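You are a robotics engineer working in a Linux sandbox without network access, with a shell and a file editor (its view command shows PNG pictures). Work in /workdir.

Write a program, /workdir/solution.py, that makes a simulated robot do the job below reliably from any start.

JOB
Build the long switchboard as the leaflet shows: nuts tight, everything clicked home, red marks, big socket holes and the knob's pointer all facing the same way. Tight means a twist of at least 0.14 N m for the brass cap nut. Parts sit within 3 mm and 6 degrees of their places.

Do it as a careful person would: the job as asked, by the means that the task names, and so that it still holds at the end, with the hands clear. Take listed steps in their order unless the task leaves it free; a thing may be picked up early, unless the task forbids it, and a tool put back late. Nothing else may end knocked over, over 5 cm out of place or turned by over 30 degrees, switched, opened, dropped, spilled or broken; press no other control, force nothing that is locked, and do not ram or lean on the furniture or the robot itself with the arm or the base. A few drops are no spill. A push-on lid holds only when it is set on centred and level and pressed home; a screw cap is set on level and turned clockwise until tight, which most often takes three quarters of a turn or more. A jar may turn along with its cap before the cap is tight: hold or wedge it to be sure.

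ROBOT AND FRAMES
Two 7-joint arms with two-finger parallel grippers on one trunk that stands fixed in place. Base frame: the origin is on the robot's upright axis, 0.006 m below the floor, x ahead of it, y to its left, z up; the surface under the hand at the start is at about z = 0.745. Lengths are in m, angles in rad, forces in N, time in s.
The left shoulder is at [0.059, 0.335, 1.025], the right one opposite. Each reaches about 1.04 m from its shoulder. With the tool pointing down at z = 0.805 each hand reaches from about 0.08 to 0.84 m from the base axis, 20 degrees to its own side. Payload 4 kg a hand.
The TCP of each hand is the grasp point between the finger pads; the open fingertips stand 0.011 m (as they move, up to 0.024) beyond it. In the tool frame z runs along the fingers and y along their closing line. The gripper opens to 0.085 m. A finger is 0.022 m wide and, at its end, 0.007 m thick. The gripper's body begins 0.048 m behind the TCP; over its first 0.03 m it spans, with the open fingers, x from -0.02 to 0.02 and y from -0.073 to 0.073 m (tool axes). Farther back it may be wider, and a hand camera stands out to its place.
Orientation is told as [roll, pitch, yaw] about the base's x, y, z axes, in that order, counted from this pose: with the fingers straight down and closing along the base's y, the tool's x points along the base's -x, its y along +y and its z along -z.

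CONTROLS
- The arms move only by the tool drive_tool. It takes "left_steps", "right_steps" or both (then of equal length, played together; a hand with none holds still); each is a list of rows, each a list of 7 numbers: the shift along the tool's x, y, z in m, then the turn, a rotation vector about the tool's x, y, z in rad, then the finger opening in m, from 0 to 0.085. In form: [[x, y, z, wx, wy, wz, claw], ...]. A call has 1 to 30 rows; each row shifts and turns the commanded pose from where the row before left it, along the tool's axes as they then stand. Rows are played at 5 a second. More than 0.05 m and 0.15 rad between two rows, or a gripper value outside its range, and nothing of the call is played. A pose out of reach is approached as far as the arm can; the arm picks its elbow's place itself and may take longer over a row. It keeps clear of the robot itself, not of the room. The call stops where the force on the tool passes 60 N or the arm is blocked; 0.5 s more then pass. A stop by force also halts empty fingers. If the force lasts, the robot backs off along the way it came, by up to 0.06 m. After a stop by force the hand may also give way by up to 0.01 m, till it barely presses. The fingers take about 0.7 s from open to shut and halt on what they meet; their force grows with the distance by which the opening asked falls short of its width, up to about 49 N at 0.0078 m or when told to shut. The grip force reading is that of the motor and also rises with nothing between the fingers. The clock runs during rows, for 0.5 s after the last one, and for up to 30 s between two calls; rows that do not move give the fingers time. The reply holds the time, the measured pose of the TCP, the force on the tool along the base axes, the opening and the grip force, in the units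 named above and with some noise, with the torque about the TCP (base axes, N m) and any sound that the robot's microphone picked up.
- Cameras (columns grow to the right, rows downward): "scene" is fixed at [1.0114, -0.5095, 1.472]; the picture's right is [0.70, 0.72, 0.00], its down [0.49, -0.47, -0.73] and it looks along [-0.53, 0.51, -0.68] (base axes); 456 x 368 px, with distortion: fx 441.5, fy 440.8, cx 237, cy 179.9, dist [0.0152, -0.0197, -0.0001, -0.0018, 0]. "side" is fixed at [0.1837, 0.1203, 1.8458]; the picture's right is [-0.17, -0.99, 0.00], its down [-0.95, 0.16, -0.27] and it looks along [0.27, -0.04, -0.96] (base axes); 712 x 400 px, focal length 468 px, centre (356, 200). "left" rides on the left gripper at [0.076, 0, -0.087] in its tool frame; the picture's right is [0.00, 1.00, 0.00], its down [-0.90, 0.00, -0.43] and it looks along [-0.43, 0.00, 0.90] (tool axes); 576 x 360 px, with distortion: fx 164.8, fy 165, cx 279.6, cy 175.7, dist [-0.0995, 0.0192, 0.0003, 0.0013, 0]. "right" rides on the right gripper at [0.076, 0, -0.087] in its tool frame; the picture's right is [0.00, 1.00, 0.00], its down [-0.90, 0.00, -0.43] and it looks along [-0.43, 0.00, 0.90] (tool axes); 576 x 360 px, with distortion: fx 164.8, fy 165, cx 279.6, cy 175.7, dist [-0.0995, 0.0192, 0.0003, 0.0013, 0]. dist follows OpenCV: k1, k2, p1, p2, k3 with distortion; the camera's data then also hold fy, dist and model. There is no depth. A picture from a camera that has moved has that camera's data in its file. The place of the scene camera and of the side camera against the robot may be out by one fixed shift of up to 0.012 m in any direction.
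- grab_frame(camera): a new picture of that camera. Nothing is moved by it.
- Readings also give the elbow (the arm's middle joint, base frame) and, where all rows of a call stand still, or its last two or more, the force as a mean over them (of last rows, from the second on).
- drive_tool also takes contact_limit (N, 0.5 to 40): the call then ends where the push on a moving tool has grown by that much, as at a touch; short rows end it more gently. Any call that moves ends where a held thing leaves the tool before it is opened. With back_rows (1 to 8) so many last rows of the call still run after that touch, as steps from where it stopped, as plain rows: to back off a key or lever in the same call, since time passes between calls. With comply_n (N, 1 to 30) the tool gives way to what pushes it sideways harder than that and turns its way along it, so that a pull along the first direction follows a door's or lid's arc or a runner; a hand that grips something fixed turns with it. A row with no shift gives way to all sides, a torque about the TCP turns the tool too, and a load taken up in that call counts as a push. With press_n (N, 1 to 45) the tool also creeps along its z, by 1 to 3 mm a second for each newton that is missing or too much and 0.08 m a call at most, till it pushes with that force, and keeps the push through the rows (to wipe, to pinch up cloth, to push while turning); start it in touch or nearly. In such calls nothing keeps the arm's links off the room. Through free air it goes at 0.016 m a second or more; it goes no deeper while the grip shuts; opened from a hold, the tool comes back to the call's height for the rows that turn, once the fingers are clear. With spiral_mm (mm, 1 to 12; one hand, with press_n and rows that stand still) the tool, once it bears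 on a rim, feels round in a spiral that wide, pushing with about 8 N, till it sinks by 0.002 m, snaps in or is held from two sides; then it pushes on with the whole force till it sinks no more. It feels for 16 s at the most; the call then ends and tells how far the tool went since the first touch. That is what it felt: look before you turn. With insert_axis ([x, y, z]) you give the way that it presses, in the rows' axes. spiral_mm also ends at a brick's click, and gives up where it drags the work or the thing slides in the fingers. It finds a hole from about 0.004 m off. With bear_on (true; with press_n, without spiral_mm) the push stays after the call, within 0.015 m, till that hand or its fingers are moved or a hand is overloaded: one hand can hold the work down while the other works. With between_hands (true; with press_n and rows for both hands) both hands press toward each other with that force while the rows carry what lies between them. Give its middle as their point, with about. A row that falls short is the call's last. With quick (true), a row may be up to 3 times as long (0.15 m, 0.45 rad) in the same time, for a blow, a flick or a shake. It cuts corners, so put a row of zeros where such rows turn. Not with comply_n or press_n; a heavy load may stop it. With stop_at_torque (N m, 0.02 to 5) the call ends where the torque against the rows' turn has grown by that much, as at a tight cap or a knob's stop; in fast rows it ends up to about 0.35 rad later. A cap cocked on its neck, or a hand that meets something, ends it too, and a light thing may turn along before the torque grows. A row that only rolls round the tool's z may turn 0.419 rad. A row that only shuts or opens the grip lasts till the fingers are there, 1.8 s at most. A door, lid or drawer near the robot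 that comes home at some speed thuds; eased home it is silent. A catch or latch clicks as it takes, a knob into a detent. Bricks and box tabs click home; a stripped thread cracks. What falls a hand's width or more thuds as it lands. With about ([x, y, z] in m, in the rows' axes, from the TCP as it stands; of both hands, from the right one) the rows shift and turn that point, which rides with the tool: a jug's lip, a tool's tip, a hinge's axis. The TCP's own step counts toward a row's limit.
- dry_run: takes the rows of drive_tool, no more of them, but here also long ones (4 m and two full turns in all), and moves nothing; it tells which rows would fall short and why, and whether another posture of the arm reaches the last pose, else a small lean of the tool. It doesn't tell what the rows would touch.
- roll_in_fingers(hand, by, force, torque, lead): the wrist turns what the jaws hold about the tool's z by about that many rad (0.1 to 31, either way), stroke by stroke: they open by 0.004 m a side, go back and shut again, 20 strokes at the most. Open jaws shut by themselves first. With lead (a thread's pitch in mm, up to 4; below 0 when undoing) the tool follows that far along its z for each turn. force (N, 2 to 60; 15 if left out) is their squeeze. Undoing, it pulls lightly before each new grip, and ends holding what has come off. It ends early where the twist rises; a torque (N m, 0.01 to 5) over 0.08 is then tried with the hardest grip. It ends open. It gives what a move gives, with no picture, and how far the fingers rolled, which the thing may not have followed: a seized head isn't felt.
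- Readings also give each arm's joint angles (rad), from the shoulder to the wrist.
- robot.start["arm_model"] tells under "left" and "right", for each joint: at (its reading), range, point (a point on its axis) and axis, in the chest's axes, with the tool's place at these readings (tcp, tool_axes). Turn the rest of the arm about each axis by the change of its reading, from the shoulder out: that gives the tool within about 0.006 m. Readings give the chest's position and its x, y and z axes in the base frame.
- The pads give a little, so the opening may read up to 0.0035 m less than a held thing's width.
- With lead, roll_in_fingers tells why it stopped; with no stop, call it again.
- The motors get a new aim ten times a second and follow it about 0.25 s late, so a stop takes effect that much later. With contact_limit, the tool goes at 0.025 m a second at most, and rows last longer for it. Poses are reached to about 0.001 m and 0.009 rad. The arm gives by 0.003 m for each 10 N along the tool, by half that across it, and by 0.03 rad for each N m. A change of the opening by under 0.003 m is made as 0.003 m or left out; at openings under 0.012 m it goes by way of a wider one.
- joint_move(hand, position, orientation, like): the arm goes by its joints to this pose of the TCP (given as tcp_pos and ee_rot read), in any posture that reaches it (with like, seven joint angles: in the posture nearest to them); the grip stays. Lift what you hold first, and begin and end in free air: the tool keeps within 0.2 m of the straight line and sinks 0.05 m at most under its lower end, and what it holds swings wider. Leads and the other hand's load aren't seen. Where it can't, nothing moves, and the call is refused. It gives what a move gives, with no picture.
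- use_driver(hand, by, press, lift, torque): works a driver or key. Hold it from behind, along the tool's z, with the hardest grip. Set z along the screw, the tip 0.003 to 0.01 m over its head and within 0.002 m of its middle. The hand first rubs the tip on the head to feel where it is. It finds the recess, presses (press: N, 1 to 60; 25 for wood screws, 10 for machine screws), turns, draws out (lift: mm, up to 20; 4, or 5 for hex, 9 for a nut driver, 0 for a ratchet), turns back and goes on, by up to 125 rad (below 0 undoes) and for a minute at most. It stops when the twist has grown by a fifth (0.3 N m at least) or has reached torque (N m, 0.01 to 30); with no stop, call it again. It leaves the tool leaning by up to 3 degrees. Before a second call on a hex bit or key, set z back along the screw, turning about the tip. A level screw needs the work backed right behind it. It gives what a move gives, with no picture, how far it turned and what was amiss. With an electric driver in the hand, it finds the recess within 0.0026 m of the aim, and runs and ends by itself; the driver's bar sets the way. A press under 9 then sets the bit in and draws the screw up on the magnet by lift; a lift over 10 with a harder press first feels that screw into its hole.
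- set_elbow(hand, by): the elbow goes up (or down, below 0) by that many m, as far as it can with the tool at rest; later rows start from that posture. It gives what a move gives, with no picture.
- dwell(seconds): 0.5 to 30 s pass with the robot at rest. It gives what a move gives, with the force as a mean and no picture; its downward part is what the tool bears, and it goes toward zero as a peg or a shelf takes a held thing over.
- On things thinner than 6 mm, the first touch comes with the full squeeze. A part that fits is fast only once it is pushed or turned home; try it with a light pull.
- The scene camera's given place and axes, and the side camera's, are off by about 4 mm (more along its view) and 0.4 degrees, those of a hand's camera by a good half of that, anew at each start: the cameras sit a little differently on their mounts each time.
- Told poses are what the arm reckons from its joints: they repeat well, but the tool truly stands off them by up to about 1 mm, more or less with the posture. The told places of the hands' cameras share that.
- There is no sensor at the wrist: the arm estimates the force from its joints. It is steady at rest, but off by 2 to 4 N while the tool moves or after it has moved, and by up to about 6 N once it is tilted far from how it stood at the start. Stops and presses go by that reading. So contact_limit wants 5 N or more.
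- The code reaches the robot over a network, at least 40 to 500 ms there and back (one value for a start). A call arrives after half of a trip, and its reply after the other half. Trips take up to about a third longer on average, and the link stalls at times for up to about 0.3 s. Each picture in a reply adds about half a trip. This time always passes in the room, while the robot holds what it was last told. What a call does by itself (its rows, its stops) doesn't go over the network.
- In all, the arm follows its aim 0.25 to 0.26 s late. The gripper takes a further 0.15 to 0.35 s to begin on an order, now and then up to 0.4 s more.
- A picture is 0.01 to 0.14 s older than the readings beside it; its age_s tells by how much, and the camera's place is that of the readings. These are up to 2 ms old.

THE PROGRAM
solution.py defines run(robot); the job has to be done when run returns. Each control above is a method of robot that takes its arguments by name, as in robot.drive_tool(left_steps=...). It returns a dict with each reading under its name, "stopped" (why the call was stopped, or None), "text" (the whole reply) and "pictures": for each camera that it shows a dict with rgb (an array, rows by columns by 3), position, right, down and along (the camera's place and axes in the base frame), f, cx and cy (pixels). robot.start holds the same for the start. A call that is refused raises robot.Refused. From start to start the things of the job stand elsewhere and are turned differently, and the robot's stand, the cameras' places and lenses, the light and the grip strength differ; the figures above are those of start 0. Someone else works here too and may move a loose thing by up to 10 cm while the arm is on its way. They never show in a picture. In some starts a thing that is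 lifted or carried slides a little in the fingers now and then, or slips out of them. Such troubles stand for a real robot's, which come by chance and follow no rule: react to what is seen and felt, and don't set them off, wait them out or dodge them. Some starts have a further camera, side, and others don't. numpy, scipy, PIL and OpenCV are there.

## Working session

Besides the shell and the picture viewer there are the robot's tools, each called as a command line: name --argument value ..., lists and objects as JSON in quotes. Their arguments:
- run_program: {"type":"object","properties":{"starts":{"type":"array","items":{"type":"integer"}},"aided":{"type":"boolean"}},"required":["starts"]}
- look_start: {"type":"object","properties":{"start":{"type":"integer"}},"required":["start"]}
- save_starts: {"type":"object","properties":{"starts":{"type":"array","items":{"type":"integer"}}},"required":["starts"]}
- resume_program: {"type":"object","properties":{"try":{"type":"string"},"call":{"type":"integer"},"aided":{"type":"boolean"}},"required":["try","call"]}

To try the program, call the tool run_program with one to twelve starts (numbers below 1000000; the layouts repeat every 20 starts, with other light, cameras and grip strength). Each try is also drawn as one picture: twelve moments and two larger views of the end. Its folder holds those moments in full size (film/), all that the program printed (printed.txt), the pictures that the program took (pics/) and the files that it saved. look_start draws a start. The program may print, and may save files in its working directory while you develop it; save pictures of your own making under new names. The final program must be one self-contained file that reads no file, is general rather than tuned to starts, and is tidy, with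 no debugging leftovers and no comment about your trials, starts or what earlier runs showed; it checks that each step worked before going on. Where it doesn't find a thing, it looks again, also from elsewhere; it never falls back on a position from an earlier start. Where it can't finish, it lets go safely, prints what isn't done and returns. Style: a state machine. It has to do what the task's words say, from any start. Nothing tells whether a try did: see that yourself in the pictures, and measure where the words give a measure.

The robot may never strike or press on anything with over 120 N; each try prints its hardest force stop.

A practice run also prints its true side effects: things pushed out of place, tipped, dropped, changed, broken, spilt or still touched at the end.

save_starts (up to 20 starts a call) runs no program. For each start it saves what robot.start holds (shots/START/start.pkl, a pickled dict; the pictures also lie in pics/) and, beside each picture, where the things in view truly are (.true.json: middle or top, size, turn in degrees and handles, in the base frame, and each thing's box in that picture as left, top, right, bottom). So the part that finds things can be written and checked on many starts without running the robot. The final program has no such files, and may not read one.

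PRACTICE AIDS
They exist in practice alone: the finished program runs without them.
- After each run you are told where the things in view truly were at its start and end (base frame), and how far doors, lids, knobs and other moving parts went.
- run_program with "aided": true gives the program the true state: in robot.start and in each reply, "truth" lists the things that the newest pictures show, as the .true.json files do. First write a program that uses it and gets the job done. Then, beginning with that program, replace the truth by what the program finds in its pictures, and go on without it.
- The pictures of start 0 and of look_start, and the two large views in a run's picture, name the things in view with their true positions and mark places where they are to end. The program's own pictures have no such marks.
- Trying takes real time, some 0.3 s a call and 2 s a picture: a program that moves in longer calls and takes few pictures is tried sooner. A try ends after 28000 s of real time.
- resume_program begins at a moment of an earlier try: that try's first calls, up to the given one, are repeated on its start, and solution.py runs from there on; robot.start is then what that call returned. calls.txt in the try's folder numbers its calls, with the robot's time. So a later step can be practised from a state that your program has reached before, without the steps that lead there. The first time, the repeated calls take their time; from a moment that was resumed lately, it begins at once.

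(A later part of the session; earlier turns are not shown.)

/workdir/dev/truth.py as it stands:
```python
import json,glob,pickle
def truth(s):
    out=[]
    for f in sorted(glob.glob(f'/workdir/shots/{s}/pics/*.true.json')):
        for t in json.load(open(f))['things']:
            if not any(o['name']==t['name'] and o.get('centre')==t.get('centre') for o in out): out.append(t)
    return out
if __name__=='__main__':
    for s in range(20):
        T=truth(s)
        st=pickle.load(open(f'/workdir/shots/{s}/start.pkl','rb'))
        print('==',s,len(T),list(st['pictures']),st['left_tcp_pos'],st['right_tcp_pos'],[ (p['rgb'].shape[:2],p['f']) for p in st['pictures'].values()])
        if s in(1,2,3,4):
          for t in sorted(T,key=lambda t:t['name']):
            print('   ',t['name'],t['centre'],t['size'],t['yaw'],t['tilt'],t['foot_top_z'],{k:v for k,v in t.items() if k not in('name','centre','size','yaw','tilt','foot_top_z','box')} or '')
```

View /tmp/a.png

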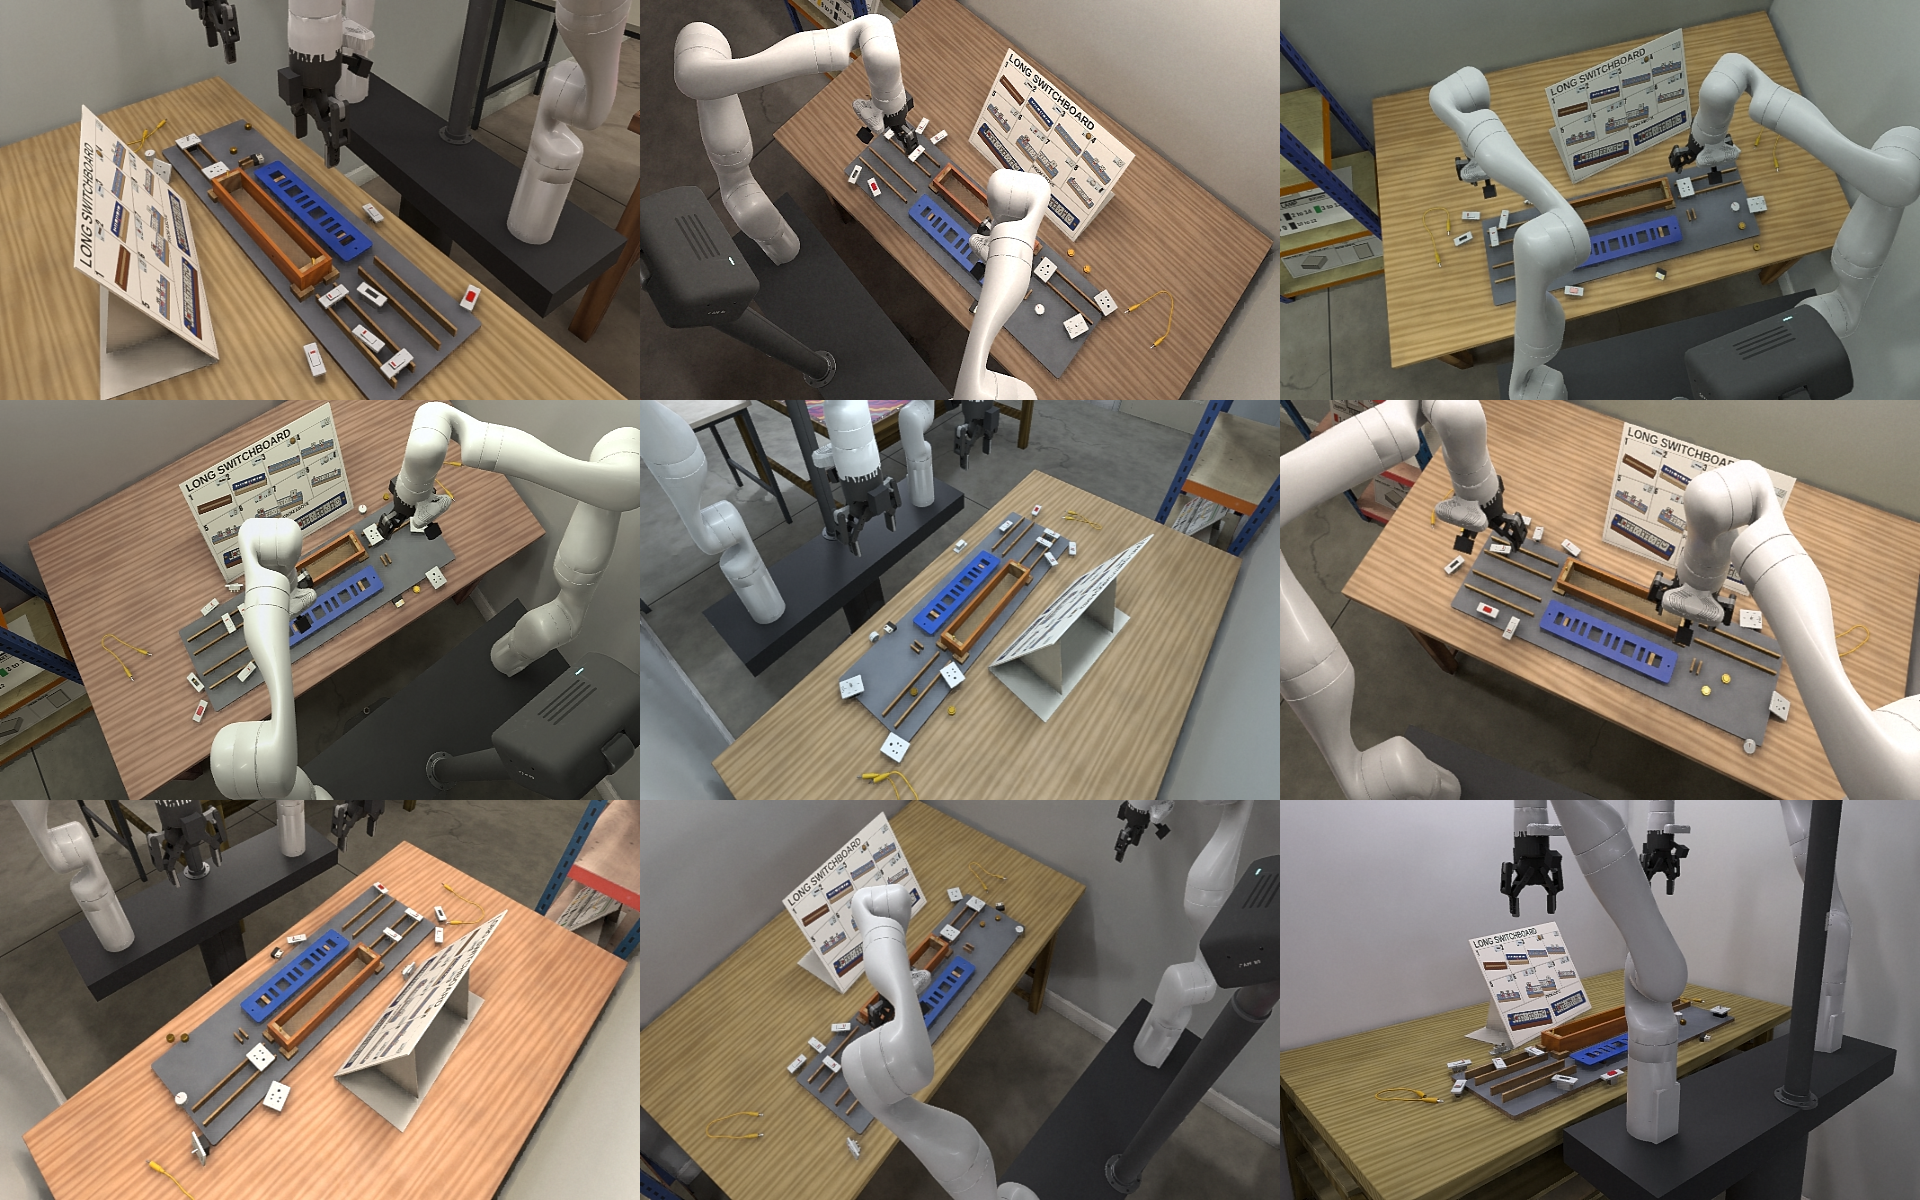

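```bash
cd /workdir; python3 - <<'E'
import sys; sys.path.insert(0,'dev')
from truth import truth
for s in range(20):
    T=truth(s)
    b=[t for t in T if 'box' in t['name']][0]; p=[t for t in T if 'plate' in t['name']][0]
    print(s,'box',b['centre'],b['size'],b['yaw'],'plate',p['yaw'],p['size'][0],'|',' '.join(f"{t['name'].split()[-1] if 'module' not in t['name'] else t['name'].split()[0]}:{t['tilt']}" for t in T if t['tilt']>0))
E
```

```text
0 box [0.577, 0.02, 0.786] [0.349, 0.073, 0.058] -85.0 plate -85.0 0.352 | pilot:4 fan:25 carrier:63
1 box [0.545, 0.051, 0.782] [0.338, 0.071, 0.057] -85.0 plate -85.0 0.341 | socket:65 switch:9 carrier:90
2 box [0.553, -0.026, 0.784] [0.356, 0.075, 0.06] -86.0 plate -86.0 0.359 | socket:4 carrier:90
3 box [0.497, 0.053, 0.784] [0.333, 0.07, 0.056] -88.0 plate -88.0 0.336 | nut:180 socket:27 switch:3 switch:70 carrier:90
4 box [0.561, 0.013, 0.781] [0.339, 0.071, 0.057] -94.0 plate -94.0 0.342 | switch:70 switch:10 fan:3 carrier:90Traceback (most recent call last):
  File "<stdin>", line 5, in <module>
IndexError: list index out of range
```

look_start --start 3

```text
time_s: 0.0
left_tcp_pos: [0.5044, 0.3571, 1.0815]
left_ee_rot: [0.002, 0.0, 0.0]
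left_ft_force: [0.0, 0.0, 0.0]
left_torque: [0.0, 0.0, 0.0]
left_grip_width: 0.0851
left_grip_force: 0.1
left_joint angles: [0.581, 0.422, 1.009, 1.381, -0.353, 1.527, -2.74]
left_elbow: [0.213, 0.24, 1.4059]
right_tcp_pos: [0.4412, -0.1302, 1.0584]
right_ee_rot: [0.0, 0.0, 0.0]
right_ft_force: [0.0, 0.0, 0.0]
right_torque: [0.0, 0.0, 0.0]
right_grip_width: 0.0851
right_grip_force: 0.2
right_joint angles: [-0.005, 0.374, -0.709, 1.45, 0.244, 1.405, 2.431]
right_elbow: [0.2098, -0.3382, 1.418]
chest position: [0.0, -0.0001, 1.0247]
chest axes: [[1.0, 0.0001, 0.0], [-0.0001, 1.0, 0.0], [0.0, 0.0, 1.0]]
pictures: runs/002_start3/pics/000_scene.png, runs/002_start3/pics/000_right.png, runs/002_start3/pics/000_left.png, runs/002_start3/pics/000_side.png
```

```bash
cd /workdir; python3 - <<'E'
import sys; sys.path.insert(0,'dev')
from truth import truth
for s in range(20):
    T=truth(s)
    print(s,sorted(set(t['name'] for t in T)) if s in (5,) else '')
    for t in T:
        if t['size'][0]>0.2: print('    ',t['name'],t['centre'],t['size'],t['yaw'])
    print('    |',' '.join(f"{t['name']}:{t['tilt']}," for t in T if t['tilt']>0))
E
```

```text
0 
     long cover plate [0.468, 0.011, 0.772] [0.352, 0.076, 0.003] -85.0
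     long varnished back box [0.577, 0.02, 0.786] [0.349, 0.073, 0.058] -85.0
    | pilot lamp module:4, fan speed module:25, fuse carrier:63,
1 
     long cover plate [0.44, 0.041, 0.768] [0.341, 0.074, 0.003] -85.0
     long varnished back box [0.545, 0.051, 0.782] [0.338, 0.071, 0.057] -85.0
    | clip-in socket:65, clip-in switch:9, fuse carrier:90,
2 
     long cover plate [0.442, -0.035, 0.77] [0.359, 0.078, 0.003] -86.0
     long varnished back box [0.553, -0.026, 0.784] [0.356, 0.075, 0.06] -86.0
    | clip-in socket:4, fuse carrier:90,
3 
     long cover plate [0.393, 0.05, 0.771] [0.336, 0.073, 0.003] -88.0
     long varnished back box [0.497, 0.053, 0.784] [0.333, 0.07, 0.056] -88.0
    | brass cap nut:180, clip-in socket:27, clip-in switch:3, clip-in switch:70, fuse carrier:90,
4 
     long cover plate [0.455, 0.02, 0.767] [0.342, 0.074, 0.003] -94.0
     long varnished back box [0.561, 0.013, 0.781] [0.339, 0.071, 0.057] -94.0
    | clip-in switch:70, clip-in switch:10, fan speed module:3, fuse carrier:90,
5 ['brass cap nut', 'clip-in socket', 'clip-in switch', 'fan speed knob', 'fan speed module', 'fuse carrier', 'fuse holder', 'long cover plate', 'pilot lamp module', 'switchboard kit board']
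     long cover plate [0.465, 0.073, 0.775] [0.338, 0.073, 0.003] -89.0
     switchboard kit board [0.512, 0.074, 0.763] [0.808, 0.24, 0.028] -89.0
    | clip-in socket:3, fuse holder:180, fuse carrier:90, fan speed knob:86,
6 
     long cover plate [0.48, 0.078, 0.771] [0.342, 0.074, 0.003] -95.0
     long varnished back box [0.586, 0.069, 0.785] [0.34, 0.071, 0.057] -95.0
    | clip-in socket:30, clip-in switch:9, clip-in switch:25, fuse carrier:90, fan speed knob:41,
7 
     long cover plate [0.516, 0.003, 0.768] [0.353, 0.076, 0.003] -84.0
     long varnished back box [0.625, 0.016, 0.782] [0.35, 0.073, 0.059] -84.0
    | clip-in switch:70, pilot lamp module:4, fan speed module:74, fuse carrier:90,
8 
     long cover plate [0.614, -0.009, 0.763] [0.341, 0.074, 0.003] -83.0
     switchboard kit board [0.661, -0.003, 0.752] [0.815, 0.243, 0.028] -83.0
    | clip-in switch:70, pilot lamp module:5, fuse carrier:90,
9 
     long cover plate [0.371, 0.102, 0.763] [0.356, 0.077, 0.003] -85.0
     long varnished back box [0.481, 0.113, 0.778] [0.353, 0.074, 0.059] -85.0
    | clip-in switch:180, fuse carrier:90,
10 
     long cover plate [0.609, 0.005, 0.761] [0.347, 0.075, 0.003] -84.0
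     switchboard kit board [0.657, 0.009, 0.749] [0.829, 0.247, 0.029] -84.0
    | brass cap nut:180, clip-in switch:54, fuse carrier:90,
11 
     long cover plate [0.579, 0.08, 0.767] [0.346, 0.075, 0.003] -86.0
     switchboard kit board [0.627, 0.083, 0.755] [0.828, 0.246, 0.029] -86.0
    | clip-in switch:70, fuse carrier:90,
12 
     long cover plate [0.448, 0.068, 0.775] [0.344, 0.074, 0.003] -91.0
     long varnished back box [0.555, 0.066, 0.789] [0.341, 0.072, 0.057] -91.0
    | brass cap nut:90, clip-in switch:10, clip-in switch:70, fan speed module:21, fuse carrier:90,
13 
     long cover plate [0.468, -0.116, 0.775] [0.34, 0.074, 0.003] -97.0
     long varnished back box [0.573, -0.129, 0.789] [0.337, 0.071, 0.056] -97.0
    | brass cap nut:90, pilot lamp module:76, fuse carrier:90,
14 
     long cover plate [0.357, 0.071, 0.763] [0.341, 0.074, 0.003] -86.0
     switchboard leaflet [0.673, 0.204, 0.872] [0.429, 0.197, 0.271] -87.0
    | clip-in switch:180, clip-in switch:8, clip-in switch:70, fan speed module:30, fuse carrier:115,
15 
     long cover plate [0.483, -0.044, 0.763] [0.359, 0.078, 0.003] -93.0
     long varnished back box [0.595, -0.049, 0.778] [0.356, 0.075, 0.06] -93.0
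    | brass cap nut:180, clip-in socket:26, clip-in switch:70, fuse carrier:90,
16 
     long cover plate [0.394, -0.015, 0.772] [0.337, 0.073, 0.003] -92.0
     long varnished back box [0.499, -0.018, 0.786] [0.334, 0.07, 0.056] -92.0
    | clip-in switch:3, clip-in switch:4, fuse carrier:90,
17 
     long cover plate [0.468, -0.098, 0.77] [0.342, 0.074, 0.003] -94.0
     long varnished back box [0.574, -0.105, 0.784] [0.339, 0.071, 0.057] -94.0
    | fuse holder:79, fuse carrier:90,
18 
     long cover plate [0.371, -0.024, 0.766] [0.337, 0.073, 0.003] -89.0
     long varnished back box [0.476, -0.023, 0.779] [0.334, 0.07, 0.056] -89.0
    | clip-in switch:3, fuse carrier:90,
19 
     long cover plate [0.481, -0.033, 0.769] [0.35, 0.076, 0.003] -86.0
     switchboard kit board [0.53, -0.029, 0.757] [0.837, 0.249, 0.029] -86.0
    | clip-in switch:70, clip-in switch:70, clip-in switch:180, fuse holder:24, pilot lamp module:76, fan speed module:17, fuse carrier:90,
```

View /workdir/runs/002_start3/pics/000_left.png

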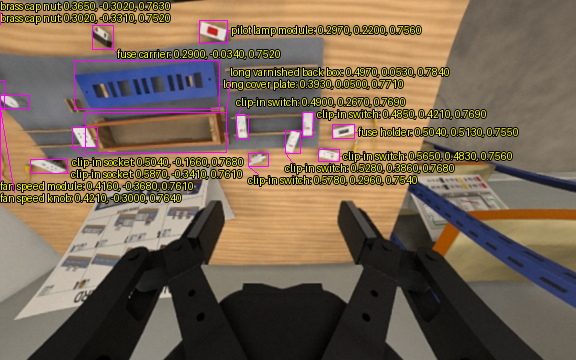

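```bash
cd /workdir; cat > dev/xlib.py <<'E'
import numpy as np, pickle, time, os, sys
from scipy.spatial.transform import Rotation as Rot
R0=np.diag([-1.,1.,-1.])
CAM=np.array([0.076,0,-0.087])
def rv(v): return Rot.from_rotvec(v).as_matrix()
def rpy(r,p,y): return Rot.from_euler('xyz',[r,p,y]).as_matrix()@R0
class X:
    def __init__(s,robot):
        s.r=robot; s.last=robot.start; s.pics=[]; s.grip={'left':0.085,'right':0.085}
    def pose(s,h):
        return np.array(s.last[h+'_tcp_pos']),rpy(*s.last[h+'_ee_rot'])
    def upd(s,r):
        s.last={**s.last,**r}; return r
    def rows(s,p0,Ra,p1,Rb,g,step=0.04,ang=0.14):
        w=Rot.from_matrix(Ra.T@Rb).as_rotvec()
        n=int(max(1,np.ceil(np.linalg.norm(p1-p0)/step),np.ceil(np.linalg.norm(w)/ang)))
        out=[];R=Ra
        for i in range(n):
            out.append([*map(float,R.T@(p1-p0)/n),*map(float,w/n),g]); R=R@rv(w/n)
        return out
    def move(s,h,p,R=None,g=None,step=0.04,**kw):
        p0,Ra=s.pose(h)
        if R is None:R=Ra
        if g is not None: s.grip[h]=g
        rows=s.rows(p0,Ra,np.array(p,float),R,s.grip[h],step)
        for i in range(0,len(rows),30):
            r=s.upd(s.r.drive_tool(**{h+'_steps':rows[i:i+30]},**kw))
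            if r['stopped']: print('STOP',r['stopped']); break
        p1,R1=s.pose(h)
        e=np.linalg.norm(p1-p)
        if e>0.003: print('short',h,np.round(p,3),np.round(p1,3))
        return r
    def snap(s,c,tag=''):
        r=s.r.grab_frame(camera=c)
        pic=r['pictures'][c]
        s.pics.append(dict(tag=tag,cam=c,pic=pic,truth=r.get('truth'),poses={h:s.pose(h) for h in('left','right')},widths={h:s.last[h+'_grip_width'] for h in('left','right')}))
        return r
    def save(s,n='pics.pkl'):
        pickle.dump(s.pics,open(n,'wb'))
E
cat > dev/e1.py <<'E'
def run(robot):
    x=X(robot)
    print(os.getcwd(),os.listdir('.'))
    print(robot.start['truth'][:2] if isinstance(robot.start['truth'],list) else robot.start['truth'])
    t=time.time()
    r=x.move('right',[0.4,-0.4,1.05])
    print(time.time()-t,r.keys(),r['text'],list(r['pictures']))
    # leaflet
    for z,xx in ((0.99,0.70),(0.92,0.665)):
      for y in (0.15,0.05,-0.05,-0.14):
        R=rpy(0,-1.25,0.085)
        c=np.array([xx-0.085*y,y,z])
        x.move('left',c-R@CAM,R)
        t=time.time()
        r=x.snap('left')
    print(time.time()-t,r.keys(),r['text'],r['truth'])
    x.move('left',[0.5,0.2,1.05],rpy(0,0,0))
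    x.save()
E
cat dev/xlib.py dev/e1.py > solution.py
```

```text
(no output)
```

run_program --starts '[0]' --aided true

```text
start 0: the program ran to its end; ended at 27 s after 18 calls; force stops 0; side effects: none; picture: runs/003_start0/film.png
truly, at the start (base frame, m): long cover plate middle [0.468, 0.011, 0.772], turned -85.0 degrees; brass cap nut middle [0.428, -0.356, 0.764], turned -80.0 degrees; brass cap nut middle [0.499, -0.259, 0.764], turned -59.0 degrees; clip-in socket middle [0.596, -0.209, 0.769], turned -85.0 degrees; clip-in socket middle [0.684, -0.247, 0.756], turned -88.0 degrees; clip-in switch middle [0.643, 0.302, 0.757], turned 118.0 degrees; clip-in switch middle [0.633, 0.397, 0.757], turned -106.0 degrees; clip-in switch middle [0.553, 0.297, 0.771], turned -85.0 degrees; clip-in switch middle [0.558, 0.244, 0.771], turned -85.0 degrees; clip-in switch middle [0.38, 0.179, 0.769], turned -159.0 degrees; fuse holder middle [0.42, 0.473, 0.756], turned 136.0 degrees; pilot lamp module middle [0.486, 0.415, 0.769], turned 87.0 degrees; fan speed module middle [0.487, -0.426, 0.768], turned -84.0 degrees; fuse carrier middle [0.367, 0.062, 0.756], turned -160.0 degrees; fan speed knob middle [0.385, -0.267, 0.753], turned 111.0 degrees; long varnished back box middle [0.577, 0.02, 0.786], turned -85.0 degrees
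truly, at the end (base frame, m): long cover plate middle [0.468, 0.011, 0.772], turned -85.0 degrees; brass cap nut middle [0.428, -0.356, 0.764], turned -80.0 degrees; brass cap nut middle [0.499, -0.259, 0.764], turned -59.0 degrees; clip-in socket middle [0.596, -0.209, 0.769], turned -85.0 degrees; clip-in socket middle [0.684, -0.247, 0.756], turned -88.0 degrees; clip-in switch middle [0.643, 0.302, 0.757], turned 118.0 degrees; clip-in switch middle [0.633, 0.397, 0.757], turned -106.0 degrees; clip-in switch middle [0.553, 0.297, 0.771], turned -85.0 degrees; clip-in switch middle [0.558, 0.244, 0.771], turned -85.0 degrees; clip-in switch middle [0.38, 0.179, 0.769], turned -159.0 degrees; fuse holder middle [0.42, 0.473, 0.756], turned 136.0 degrees; pilot lamp module middle [0.486, 0.415, 0.769], turned 87.0 degrees; fan speed module middle [0.487, -0.426, 0.768], turned -84.0 degrees; fuse carrier middle [0.367, 0.062, 0.756], turned -160.0 degrees; fan speed knob middle [0.385, -0.267, 0.753], turned 111.0 degrees; long varnished back box middle [0.577, 0.02, 0.786], turned -85.0 degrees
.0, 0.0, 0.0], [0.0, 1.0, 0.0], [0.0, 0.0, 1.0]] []
0.6712646484375 dict_keys(['stopped', 'text', 'taken', 'truth', 'pictures']) taken [{'name': 'long cover plate', 'centre': [0.468, 0.011, 0.772], 'size': [0.352, 0.076, 0.003], 'yaw': -85.0, 'tilt': 0, 'foot_top_z': [0.771, 0.774]}, {'name': 'brass cap nut', 'centre': [0.428, -0.356, 0.764], 'size': [0.019, 0.019, 0.014], 'yaw': -80.0, 'tilt': 0, 'foot_top_z': [0.757, 0.771]}, {'name': 'brass cap nut', 'centre': [0.499, -0.259, 0.764], 'size': [0.019, 0.019, 0.014], 'yaw': -59.0, 'tilt': 0, 'foot_top_z': [0.757, 0.771]}, {'name': 'clip-in socket', 'centre': [0.596, -0.209, 0.769], 'size': [0.044, 0.055, 0.021], 'yaw': -85.0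, 'tilt': 0, 'foot_top_z': [0.759, 0.78]}, {'name': 'clip-in socket', 'centre': [0.684, -0.247, 0.756], 'size': [0.044, 0.055, 0.021], 'yaw': -88.0, 'tilt': 0, 'foot_top_z': [0.745, 0.766]}, {'name': 'clip-in switch', 'centre': [0.643, 0.302, 0.757], 'size': [0.022, 0.055, 0.023], 'yaw': 118.0, 'tilt': 0, 'foot_top_z': [0.745, 0.769]}, {'name': 'clip-in switch', 'centre': [0.633, 0.397, 0.757], 'size': [0.022, 0.055, 0.023], 'yaw': -106.0, 'tilt': 0, 'foot_top_z': [0.745, 0.769]}, {'name': 'clip-in switch', 'centre': [0.553, 0.297, 0.771], 'size': [0.022, 0.055, 0.023], 'yaw': -85.0, 'tilt': 0, 'foot_top_z': [0.759, 0.783]}, {'name': 'clip-in switch', 'centre': [0.558, 0.244, 0.771], 'size': [0.022, 0.055, 0.023], 'yaw': -85.0, 'tilt': 0, 'foot_top_z': [0.759, 0.783]}, {'name': 'clip-in switch', 'centre': [0.38, 0.179, 0.769], 'size': [0.022, 0.055, 0.023], 'yaw': -159.0, 'tilt': 0, 'foot_top_z': [0.757, 0.781]}, {'name': 'fuse holder', 'centre': [0.42, 0.473, 0.756], 'size': [0.022, 0.055, 0.021], 'yaw': 136.0, 'tilt': 0, 'foot_top_z': [0.745, 0.766]}, {'name': 'pilot lamp module', 'centre': [0.486, 0.415, 0.769], 'size': [0.022, 0.055, 0.023], 'yaw': 87.0, 'tilt': 4, 'foot_top_z': [0.756, 0.783]}, {'name': 'fan speed module', 'centre': [0.487, -0.426, 0.768], 'size': [0.044, 0.055, 0.033], 'yaw': -84.0, 'tilt': 25, 'foot_top_z': [0.743, 0.792]}, {'name': 'fuse carrier', 'centre': [0.367, 0.062, 0.756], 'size': [0.014, 0.031, 0.027], 'yaw': -160.0, 'tilt': 63, 'foot_top_z': [0.743, 0.769]}, {'name': 'fan speed knob', 'centre': [0.385, -0.267, 0.753], 'size': [0.026, 0.026, 0.016], 'yaw': 111.0, 'tilt': 0, 'foot_top_z': [0.746, 0.761]}, {'name': 'switchboard leaflet', 'centre': [0.813, 0.014, 0.868], 'size': [0.389, 0.179, 0.246], 'yaw': -80.0, 'tilt': 0, 'foot_top_z': [0.745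, 0.991]}]
```

```bash
cd /workdir; ls -R runs/003_start0; cut -c1-1500 runs/003_start0/printed.txt | head -30; cat runs/003_start0/calls.txt | cut -c1-200; python3 -c "
import cv2,numpy as np,glob
fs=sorted(glob.glob('runs/003_start0/pics/*left.png'))[-8:]
ims=[cv2.imread(f)[::-1,::-1][100:,100:-100] for f in fs]
ims=[cv2.resize(i,None,fx=2,fy=2,interpolation=cv2.INTER_CUBIC) for i in ims]
cv2.imwrite('/tmp/a.png',np.vstack([np.hstack(ims[i:i+2]) for i in (0,2)]))
cv2.imwrite('/tmp/b.png',np.vstack([np.hstack(ims[i:i+2]) for i in (4,6)]))
"
```

```text
runs/003_start0:
calls.txt
film
film.png
pics
pics.pkl
printed.txt
solution.py

runs/003_start0/film:
00_0s.png
01_0s.png
02_6s.png
03_6s.png
04_11s.png
05_11s.png
06_16s.png
07_16s.png
08_23s.png
09_23s.png
10_27s.png
11_27s.png

runs/003_start0/pics:
000_left.json
000_left.png
000_right.json
000_right.png
000_scene.json
000_scene.png
000_side.json
000_side.png
004_left.json
004_left.png
006_left.json
006_left.png
008_left.json
008_left.png
011_left.json
011_left.png
014_left.json
014_left.png
016_left.json
016_left.png
018_left.json
018_left.png
021_left.json
021_left.png
/workdir/runs/003_start0 ['.link', 'solution.py', 'printed.txt', 'pics']
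[{'name': 'long cover plate', 'centre': [0.468, 0.011, 0.772], 'size': [0.352, 0.076, 0.003], 'yaw': -85.0, 'tilt': 0, 'foot_top_z': [0.771, 0.774]}, {'name': 'brass cap nut', 'centre': [0.428, -0.356, 0.764], 'size': [0.019, 0.019, 0.014], 'yaw': -80.0, 'tilt': 0, 'foot_top_z': [0.757, 0.771]}]
1.7147581577301025 dict_keys(['stopped', 'text', 'time_s', 'left_tcp_pos', 'left_ee_rot', 'left_ft_force', 'left_torque', 'left_grip_width', 'left_grip_force', 'left_joint angles', 'left_elbow', 'right_tcp_pos', 'right_ee_rot', 'right_ft_force', 'right_torque', 'right_grip_width', 'right_grip_force', 'right_joint angles', 'right_elbow', "right joints allow a turn about the tool's z of", 'chest position', 'chest axes', 'truth', 'pictures']) time_s: 2.5
left_tcp_pos: [0.5162, 0.1723, 1.0232]
left_ee_rot: [-0.002, 0.0, 0.002]
left_ft_force: [-0.6, 1.5, 0.3]
left_torque: [-0.37, -0.23, 0.12]
left_grip_width: 0.0851
left_grip_force: 0.0
left_joint angles: [-0.094, 0.529, -0.714, 1.356, 0.342, 1.379, 2.525]
left_elbow: [0.2671, 0.3557, 1.39]
right_tcp_pos: [0.3996, -0.3999, 1.0512]
right_ee_rot: [0.001, -0.002, 0.002]
right_ft_force: [-0.6, 0.3, -0.2]
right_torque: [-0.04, -0.1, 0.06]
right_grip_width: 0.0851
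right_grip_force: 0.1
right_joint angles: [-1.157, 0.272, -1.192, 1.709, 0.258, 1.335, 3.061]
right_elbow: [0.0948, -0.4319, 1.4319]
right joints allow a turn about the tool's z of: [6.283, -0.873]
chest position: [-0.0, 0.0002, 1.0249]
chest axes: [[1.0, 0.0, 0.0], [0.0, 1.0, 0.0], [0.0, 0.0, 1.0]] []
0.6712646484375 dict_keys(['stopped', 'text', 'taken', 'truth', 'pictures']) taken [{'name': 'long cover plate', 'centre': [0.468, 0.011, 0.772], 'size': [0.352, 0.076, 0.003], 'yaw': -85.0, 'tilt': 0, 'foot_top_z': [0.771, 0.774]}, {'name': 'brass cap nut', 'centre': [0.428, -0.356, 0.764], 'size': [0.019, 0.019, 0.014], 'yaw': -80.0, 'tilt': 0, 'foot_top_z': [0.757, 0.771]}, {'name': 'brass cap nut', 'centre': [0.499, -0.259, 0.764], 'size': [0.019, 0.019, 0.014], 'yaw': -59.0, 'tilt': 0, 'foot_top_z': [0.757, 0.771]}, {'name': 'clip-in socket', 'centre': [0.596, -0.209, 0.769], 'size': [0.044, 0.055, 0.021], 'yaw': -85.0, 'tilt': 0, 'foot_top_z': [0.759, 0.78]}, {'name': 'clip-in socket', 'centre': [0.684, -0.247, 0.756], 'size': [0.044, 0.055, 0.021], 'yaw': -88.0, 'tilt': 0, 'foot_top_z': [0.745, 0.766]}, {'name': 'clip-in switch', 'centre': [0.643, 0.302, 0.757], 'size': [0.022, 0.055, 0.023], 'yaw': 118.0, 'tilt': 0, 'foot_top_z': [0.745, 0.769]}, {'name': 'clip-in switch', 'centre': [0.633, 0.397, 0.757], 'size': [0.022, 0.055, 0.023], 'yaw': -106.0, 'tilt': 0, 'foot_top_z': [0.745, 0.769]}, {'name': 'clip-in switch', 'centre': [0.553, 0.297, 0.771], 'size': [0.022, 0.055, 0.023], 'yaw': -85.0, 'tilt': 0, 'foot_top_z': [0.759, 0.783]}, {'name': 'clip-in switch', 'centre': [0.558, 0.244, 0.771], 'size': [0.022, 0.055, 0.023], 'yaw': -85.0, 'tilt': 0, 'foot_top_z': [0.759, 0.783]}, {'name': 'clip-in switch', 'centre': [0.38, 0.179, 0.769], 'size': [0.022, 0.055, 0.023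],
1 2.5 s drive_tool
2 6.1 s drive_tool
3 6.5 s grab_frame
4 8.3 s drive_tool
5 8.8 s grab_frame
6 10.7 s drive_tool
7 11.1 s grab_frame
8 12.9 s drive_tool
9 13.3 s grab_frame
10 16.3 s drive_tool
11 16.8 s grab_frame
12 18.5 s drive_tool
13 19.0 s grab_frame
14 20.8 s drive_tool
15 21.2 s grab_frame
16 23.0 s drive_tool
17 23.5 s grab_frame
18 27.2 s drive_tool
```

View /tmp/b.png

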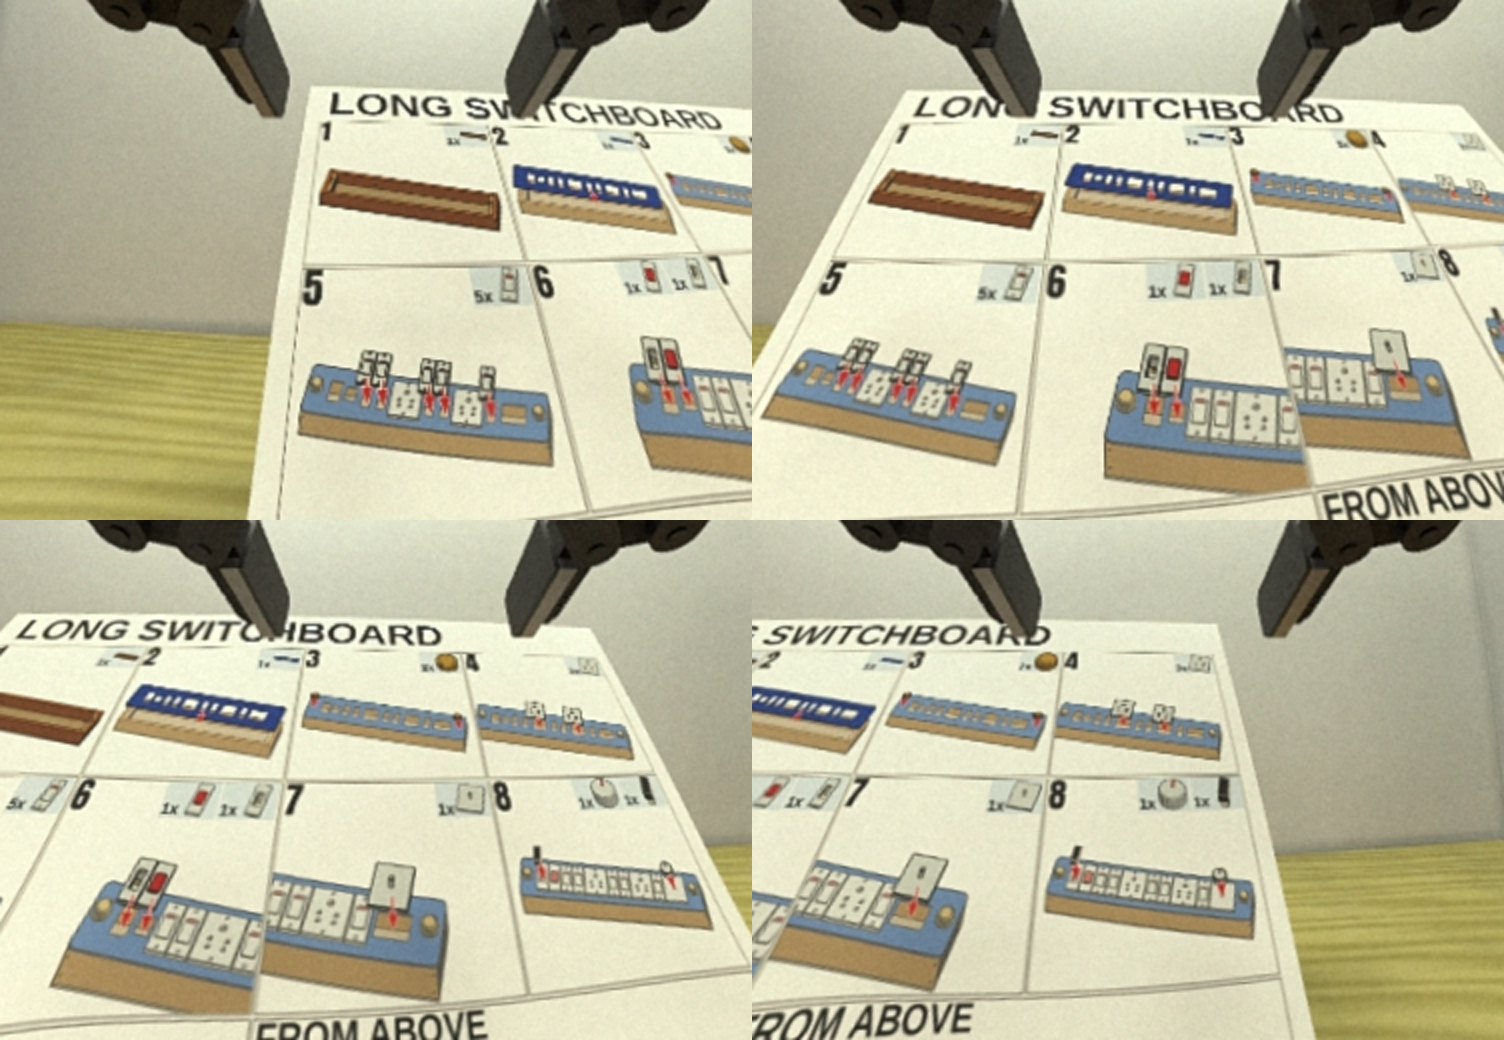

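View /workdir/runs/003_start0/film.png

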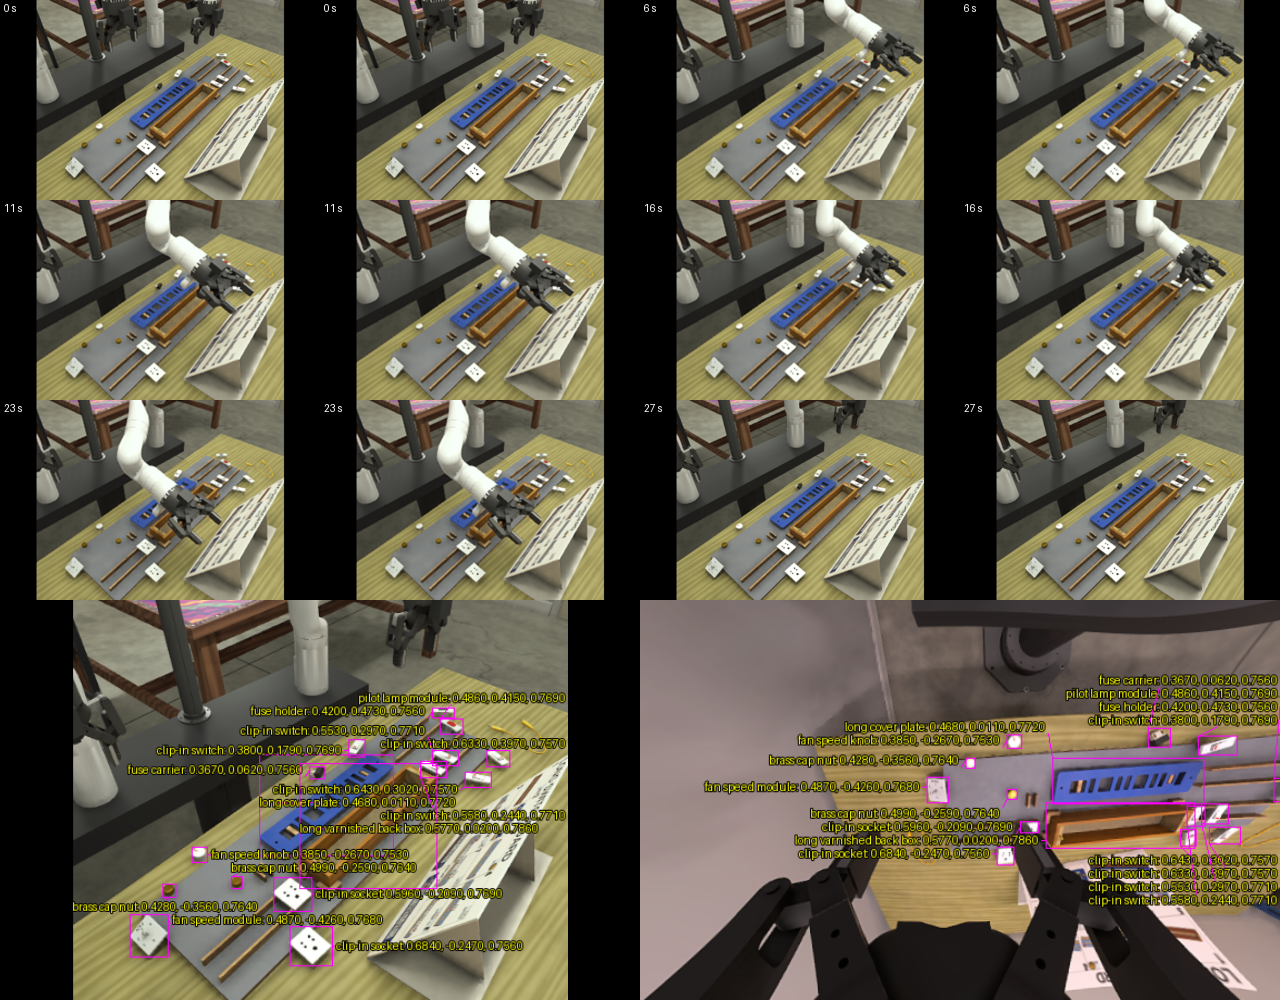

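```bash
cd /workdir; cat >> dev/xlib.py <<'E'
class Kin:
    def __init__(s,start,h):
        m=start['arm_model'][h]
        s.at=np.array(m['at']); s.rng=np.array(m['range']); s.pt=np.array(m['point']); s.ax=np.array(m['axis'])
        s.ax/=np.linalg.norm(s.ax,axis=1)[:,None]
        s.tcp=np.array(m['tcp']); s.R=np.array(m['tool_axes']).T; s.chest=np.array(start['chest position'])
    def fk(s,q):
        Rs=Rot.from_rotvec(s.ax*(q-s.at)[:,None]).as_matrix()
        R=np.eye(3);t=s.chest.copy();P=[];A=[]
        for i in range(7):
            P.append(R@s.pt[i]+t);A.append(R@s.ax[i])
            t=t+R@(s.pt[i]-Rs[i]@s.pt[i]);R=R@Rs[i]
        return R@s.tcp+t,R@s.R,np.array(P),np.array(A)
    def ik(s,p,R,q0,n=60,q3=0.):
        q=np.array(q0,float)
        for i in range(n):
            pp,RR,P,A=s.fk(q)
            e=np.r_[p-pp,0.3*Rot.from_matrix(R@RR.T).as_rotvec(),0.1*(q3-q[2])]
            if np.abs(e).max()<1e-4: return q
            J=np.vstack([np.cross(A,pp-P).T,0.3*A.T,[0,0,.1,0,0,0,0]])
            d=np.linalg.solve(J.T@J+1e-4*np.eye(7),J.T@e)
            q+=d*min(1,0.4/np.abs(d).max())
        return None
def jm(x,h,p,R,q3s=(0,.3,-.3,.6,-.6,1,-1)):
    k=Kin(x.r.start,h); p=np.array(p,float)
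    for q3 in q3s:
        q=k.ik(p,R,[0,.5,0,1.5,0,1.2,0],q3=q3)
        if q is None: continue
        q=(q+np.pi)%(2*np.pi)-np.pi
        if (q>k.rng[:,0]+.15).all() and (q<k.rng[:,1]-.15).all(): break
    else: print('no ik'); q=None
    e=Rot.from_matrix(R@R0).as_euler('xyz')
    kw={} if q is None else dict(like=[float(v) for v in q])
    try:
        r=x.upd(x.r.joint_move(hand=h,position=[float(v) for v in p],orientation=[float(v) for v in e],**kw))
        log('jm',h,np.round(p,3),None if q is None else np.round(q,2),r[h+'_joint angles'],r[h+'_tcp_pos'],r['stopped'],r['time_s'])
        return True
    except x.r.Refused as e:
        log('refused',h,np.round(p,3),e); return False
def log(*a):
    print(*a,file=open('log.txt','a'))
def brief(r,h):
    std={'text','pictures','truth','chest position','chest axes'}
    o='left' if h=='right' else 'right'
    return {k:v for k,v in r.items() if k not in std and not k.startswith(o) and 'joint' not in k and 'elbow' not in k}
E
cat > dev/e2.py <<'E'
def run(robot):
    x=X(robot); D=np.radians
    try:
        x.move('right',[0.35,-0.45,1.05])
        for y in (0.09,-0.07,-0.13):
            R=rpy(0,-1.15,0.17)
            c=np.array([0.69-0.17*y,y,0.855])
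            x.move('left',c-R@CAM,R); x.snap('left','leaf')
        x.move('left',[0.55,0.1,1.0],rpy(0,0,0))
        # stud close-ups
        for tgt in ([0.563,0.18,0.81],[0.454,0.17,0.774],[0.468,0.011,0.774],[0.482,-0.15,0.774],[0.591,-0.14,0.81],[0.50,-0.21,0.765],[0.367,0.062,0.756],[0.555,0.27,0.775]):
            R=rpy(0,-0.6,0.087)
            c=np.array(tgt)+[-0.03,0,0.065]
            x.move('left',c-R@CAM+[0,0,0.06],R)
            x.move('left',c-R@CAM,R); x.snap('left','close')
            x.move('left',c-R@CAM+[0,0,0.07],R)
        x.move('left',[0.45,0.27,0.95],rpy(0,0,0))
        jm(x,'left',[0.41,0.30,0.9],rpy(0,0,0.087))
        for g in (0.085,0.07,0.055,0.04,0.02,0.0):
            x.move('left',[0.395,0.30,0.79],g=g)
            r=x.upd(robot.dwell(seconds=0.5)); log(brief(r,'left'))
            x.snap('left','fingers')
            r=x.move('left',[0.395,0.30,0.76],step=0.002,contact_limit=6); log(g,brief(r,'left'))
            r=x.upd(robot.dwell(seconds=0.5)); log(brief(r,'left'))
            x.move('left',[0.395,0.30,0.79])
        x.move('left',[0.4,0.3,0.95],g=0.085)
        # the hands look at each other
        jm(x,'left',[0.42,0.10,1.0],rpy(0,0,0))
        jm(x,'right',[0.42,-0.05,1.05],Rot.from_euler('x',D(100)).as_matrix()@rpy(0,0,D(-90)))
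        x.snap('right','hand')
        jm(x,'left',[0.42,0.10,1.0],rpy(0,0,D(-90)))
        x.snap('right','hand')
        x.move('left',[0.42,0.1,1.0],g=0.03);x.upd(robot.dwell(seconds=0.5))
        x.snap('right','hand')
        jm(x,'left',[0.42,0.14,1.0],rpy(0,0,D(90)))
        x.snap('right','hand')
    finally:
        x.save()
E
cat dev/xlib.py dev/e2.py > solution.py
cat > dev/show.py <<'E'
import sys,pickle,cv2,numpy as np,glob
def sheet(ims,cols,out='/tmp/a.png'):
    h=max(i.shape[0] for i in ims);w=max(i.shape[1] for i in ims)
    ims=[cv2.copyMakeBorder(i,0,h-i.shape[0],0,w-i.shape[1],cv2.BORDER_CONSTANT) for i in ims]
    while len(ims)%cols: ims.append(np.zeros_like(ims[0]))
    cv2.imwrite(out,np.vstack([np.hstack(ims[i:i+cols]) for i in range(0,len(ims),cols)])[:,:,::-1])
def up(im,k): return cv2.resize(np.ascontiguousarray(im),None,fx=k,fy=k,interpolation=cv2.INTER_CUBIC)
def load(run): return pickle.load(open(glob.glob(f'/workdir/runs/{run:03d}_*/pics.pkl')[0],'rb'))
E
```

```text
(no output)
```

run_program --starts '[0]' --aided true

```text
start 0: the program ran to its end; ended at 166 s after 89 calls; force stops 0; side effects: none; picture: runs/004_start0/film.png
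truly, at the start (base frame, m): long cover plate middle [0.468, 0.011, 0.772], turned -85.0 degrees; brass cap nut middle [0.428, -0.356, 0.764], turned -80.0 degrees; brass cap nut middle [0.499, -0.259, 0.764], turned -59.0 degrees; clip-in socket middle [0.596, -0.209, 0.769], turned -85.0 degrees; clip-in socket middle [0.684, -0.247, 0.756], turned -88.0 degrees; clip-in switch middle [0.643, 0.302, 0.757], turned 118.0 degrees; clip-in switch middle [0.633, 0.397, 0.757], turned -106.0 degrees; clip-in switch middle [0.553, 0.297, 0.771], turned -85.0 degrees; clip-in switch middle [0.558, 0.244, 0.771], turned -85.0 degrees; clip-in switch middle [0.38, 0.179, 0.769], turned -159.0 degrees; fuse holder middle [0.42, 0.473, 0.756], turned 136.0 degrees; pilot lamp module middle [0.486, 0.415, 0.769], turned 87.0 degrees; fan speed module middle [0.487, -0.426, 0.768], turned -84.0 degrees; fuse carrier middle [0.367, 0.062, 0.756], turned -160.0 degrees; fan speed knob middle [0.385, -0.267, 0.753], turned 111.0 degrees; long varnished back box middle [0.577, 0.02, 0.786], turned -85.0 degrees
truly, at the end (base frame, m): long cover plate middle [0.468, 0.011, 0.772], turned -85.0 degrees; brass cap nut middle [0.428, -0.356, 0.764], turned -80.0 degrees; brass cap nut middle [0.499, -0.259, 0.764], turned -59.0 degrees; clip-in socket middle [0.596, -0.209, 0.769], turned -85.0 degrees; clip-in socket middle [0.684, -0.247, 0.756], turned -88.0 degrees; clip-in switch middle [0.643, 0.302, 0.757], turned 118.0 degrees; clip-in switch middle [0.633, 0.397, 0.757], turned -106.0 degrees; clip-in switch middle [0.553, 0.297, 0.771], turned -85.0 degrees; clip-in switch middle [0.558, 0.244, 0.771], turned -85.0 degrees; clip-in switch middle [0.38, 0.179,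 0.769], turned -159.0 degrees; fuse holder middle [0.42, 0.473, 0.756], turned 136.0 degrees; pilot lamp module middle [0.486, 0.415, 0.769], turned 87.0 degrees; fan speed module middle [0.487, -0.426, 0.768], turned -84.0 degrees; fuse carrier middle [0.367, 0.062, 0.756], turned -155.0 degrees; fan speed knob middle [0.385, -0.267, 0.753], turned 111.0 degrees; switchboard kit board middle [0.516, 0.015, 0.76], turned -85.0 degrees
short left [0.535 0.18  0.81 ] [0.536 0.178 0.815]
short left [0.535 0.18  0.88 ] [0.535 0.181 0.875]
short left [0.549 0.021 0.81 ] [0.55  0.02  0.817]
short left [0.549 0.021 0.88 ] [0.548 0.021 0.873]
short left [ 0.563 -0.14   0.81 ] [ 0.564 -0.141  0.816]
short left [ 0.563 -0.14   0.88 ] [ 0.562 -0.14   0.873]
short left [ 0.581 -0.2    0.801] [ 0.582 -0.201  0.816]
short left [ 0.581 -0.2    0.871] [ 0.582 -0.199  0.856]
STOP stopped in row 14 (left hand): the force on the tool changed by as much as was asked; the commanded pose now lies on the row's line, as far along as the tool got
short left [0.395 0.3   0.76 ] [0.395 0.3   0.768]
STOP stopped in row 12 (left hand): the force on the tool changed by as much as was asked; the commanded pose now lies on the row's line, as far along as the tool got
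short left [0.395 0.3   0.76 ] [0.396 0.3   0.773]
STOP stopped in row 9 (left hand): the force on the tool changed by as much as was asked; the commanded pose now lies on the row's line, as far along as the tool got
short left [0.395 0.3   0.76 ] [0.396 0.3   0.777]
STOP stopped in row 8 (left hand): the force on the tool changed by as much as was asked; the commanded pose now lies on the row's line, as far along as the tool got
short left [0.395 0.3   0.76 ] [0.395 0.3   0.779]
STOP stopped in row 6 (left hand): the force on the tool changed by as much as was asked; the commanded pose now lies on the row's line, as far along as the tool got
short left [0.395 0.3   0.76 ] [0.395 0.299 0.781]
STOP stopped in row 7 (left hand): the force on the tool changed by as much as was asked; the commanded pose now lies on the row's line, as far along as the tool got
short left [0.395 0.3   0.76 ] [0.394 0.3   0.781]
```

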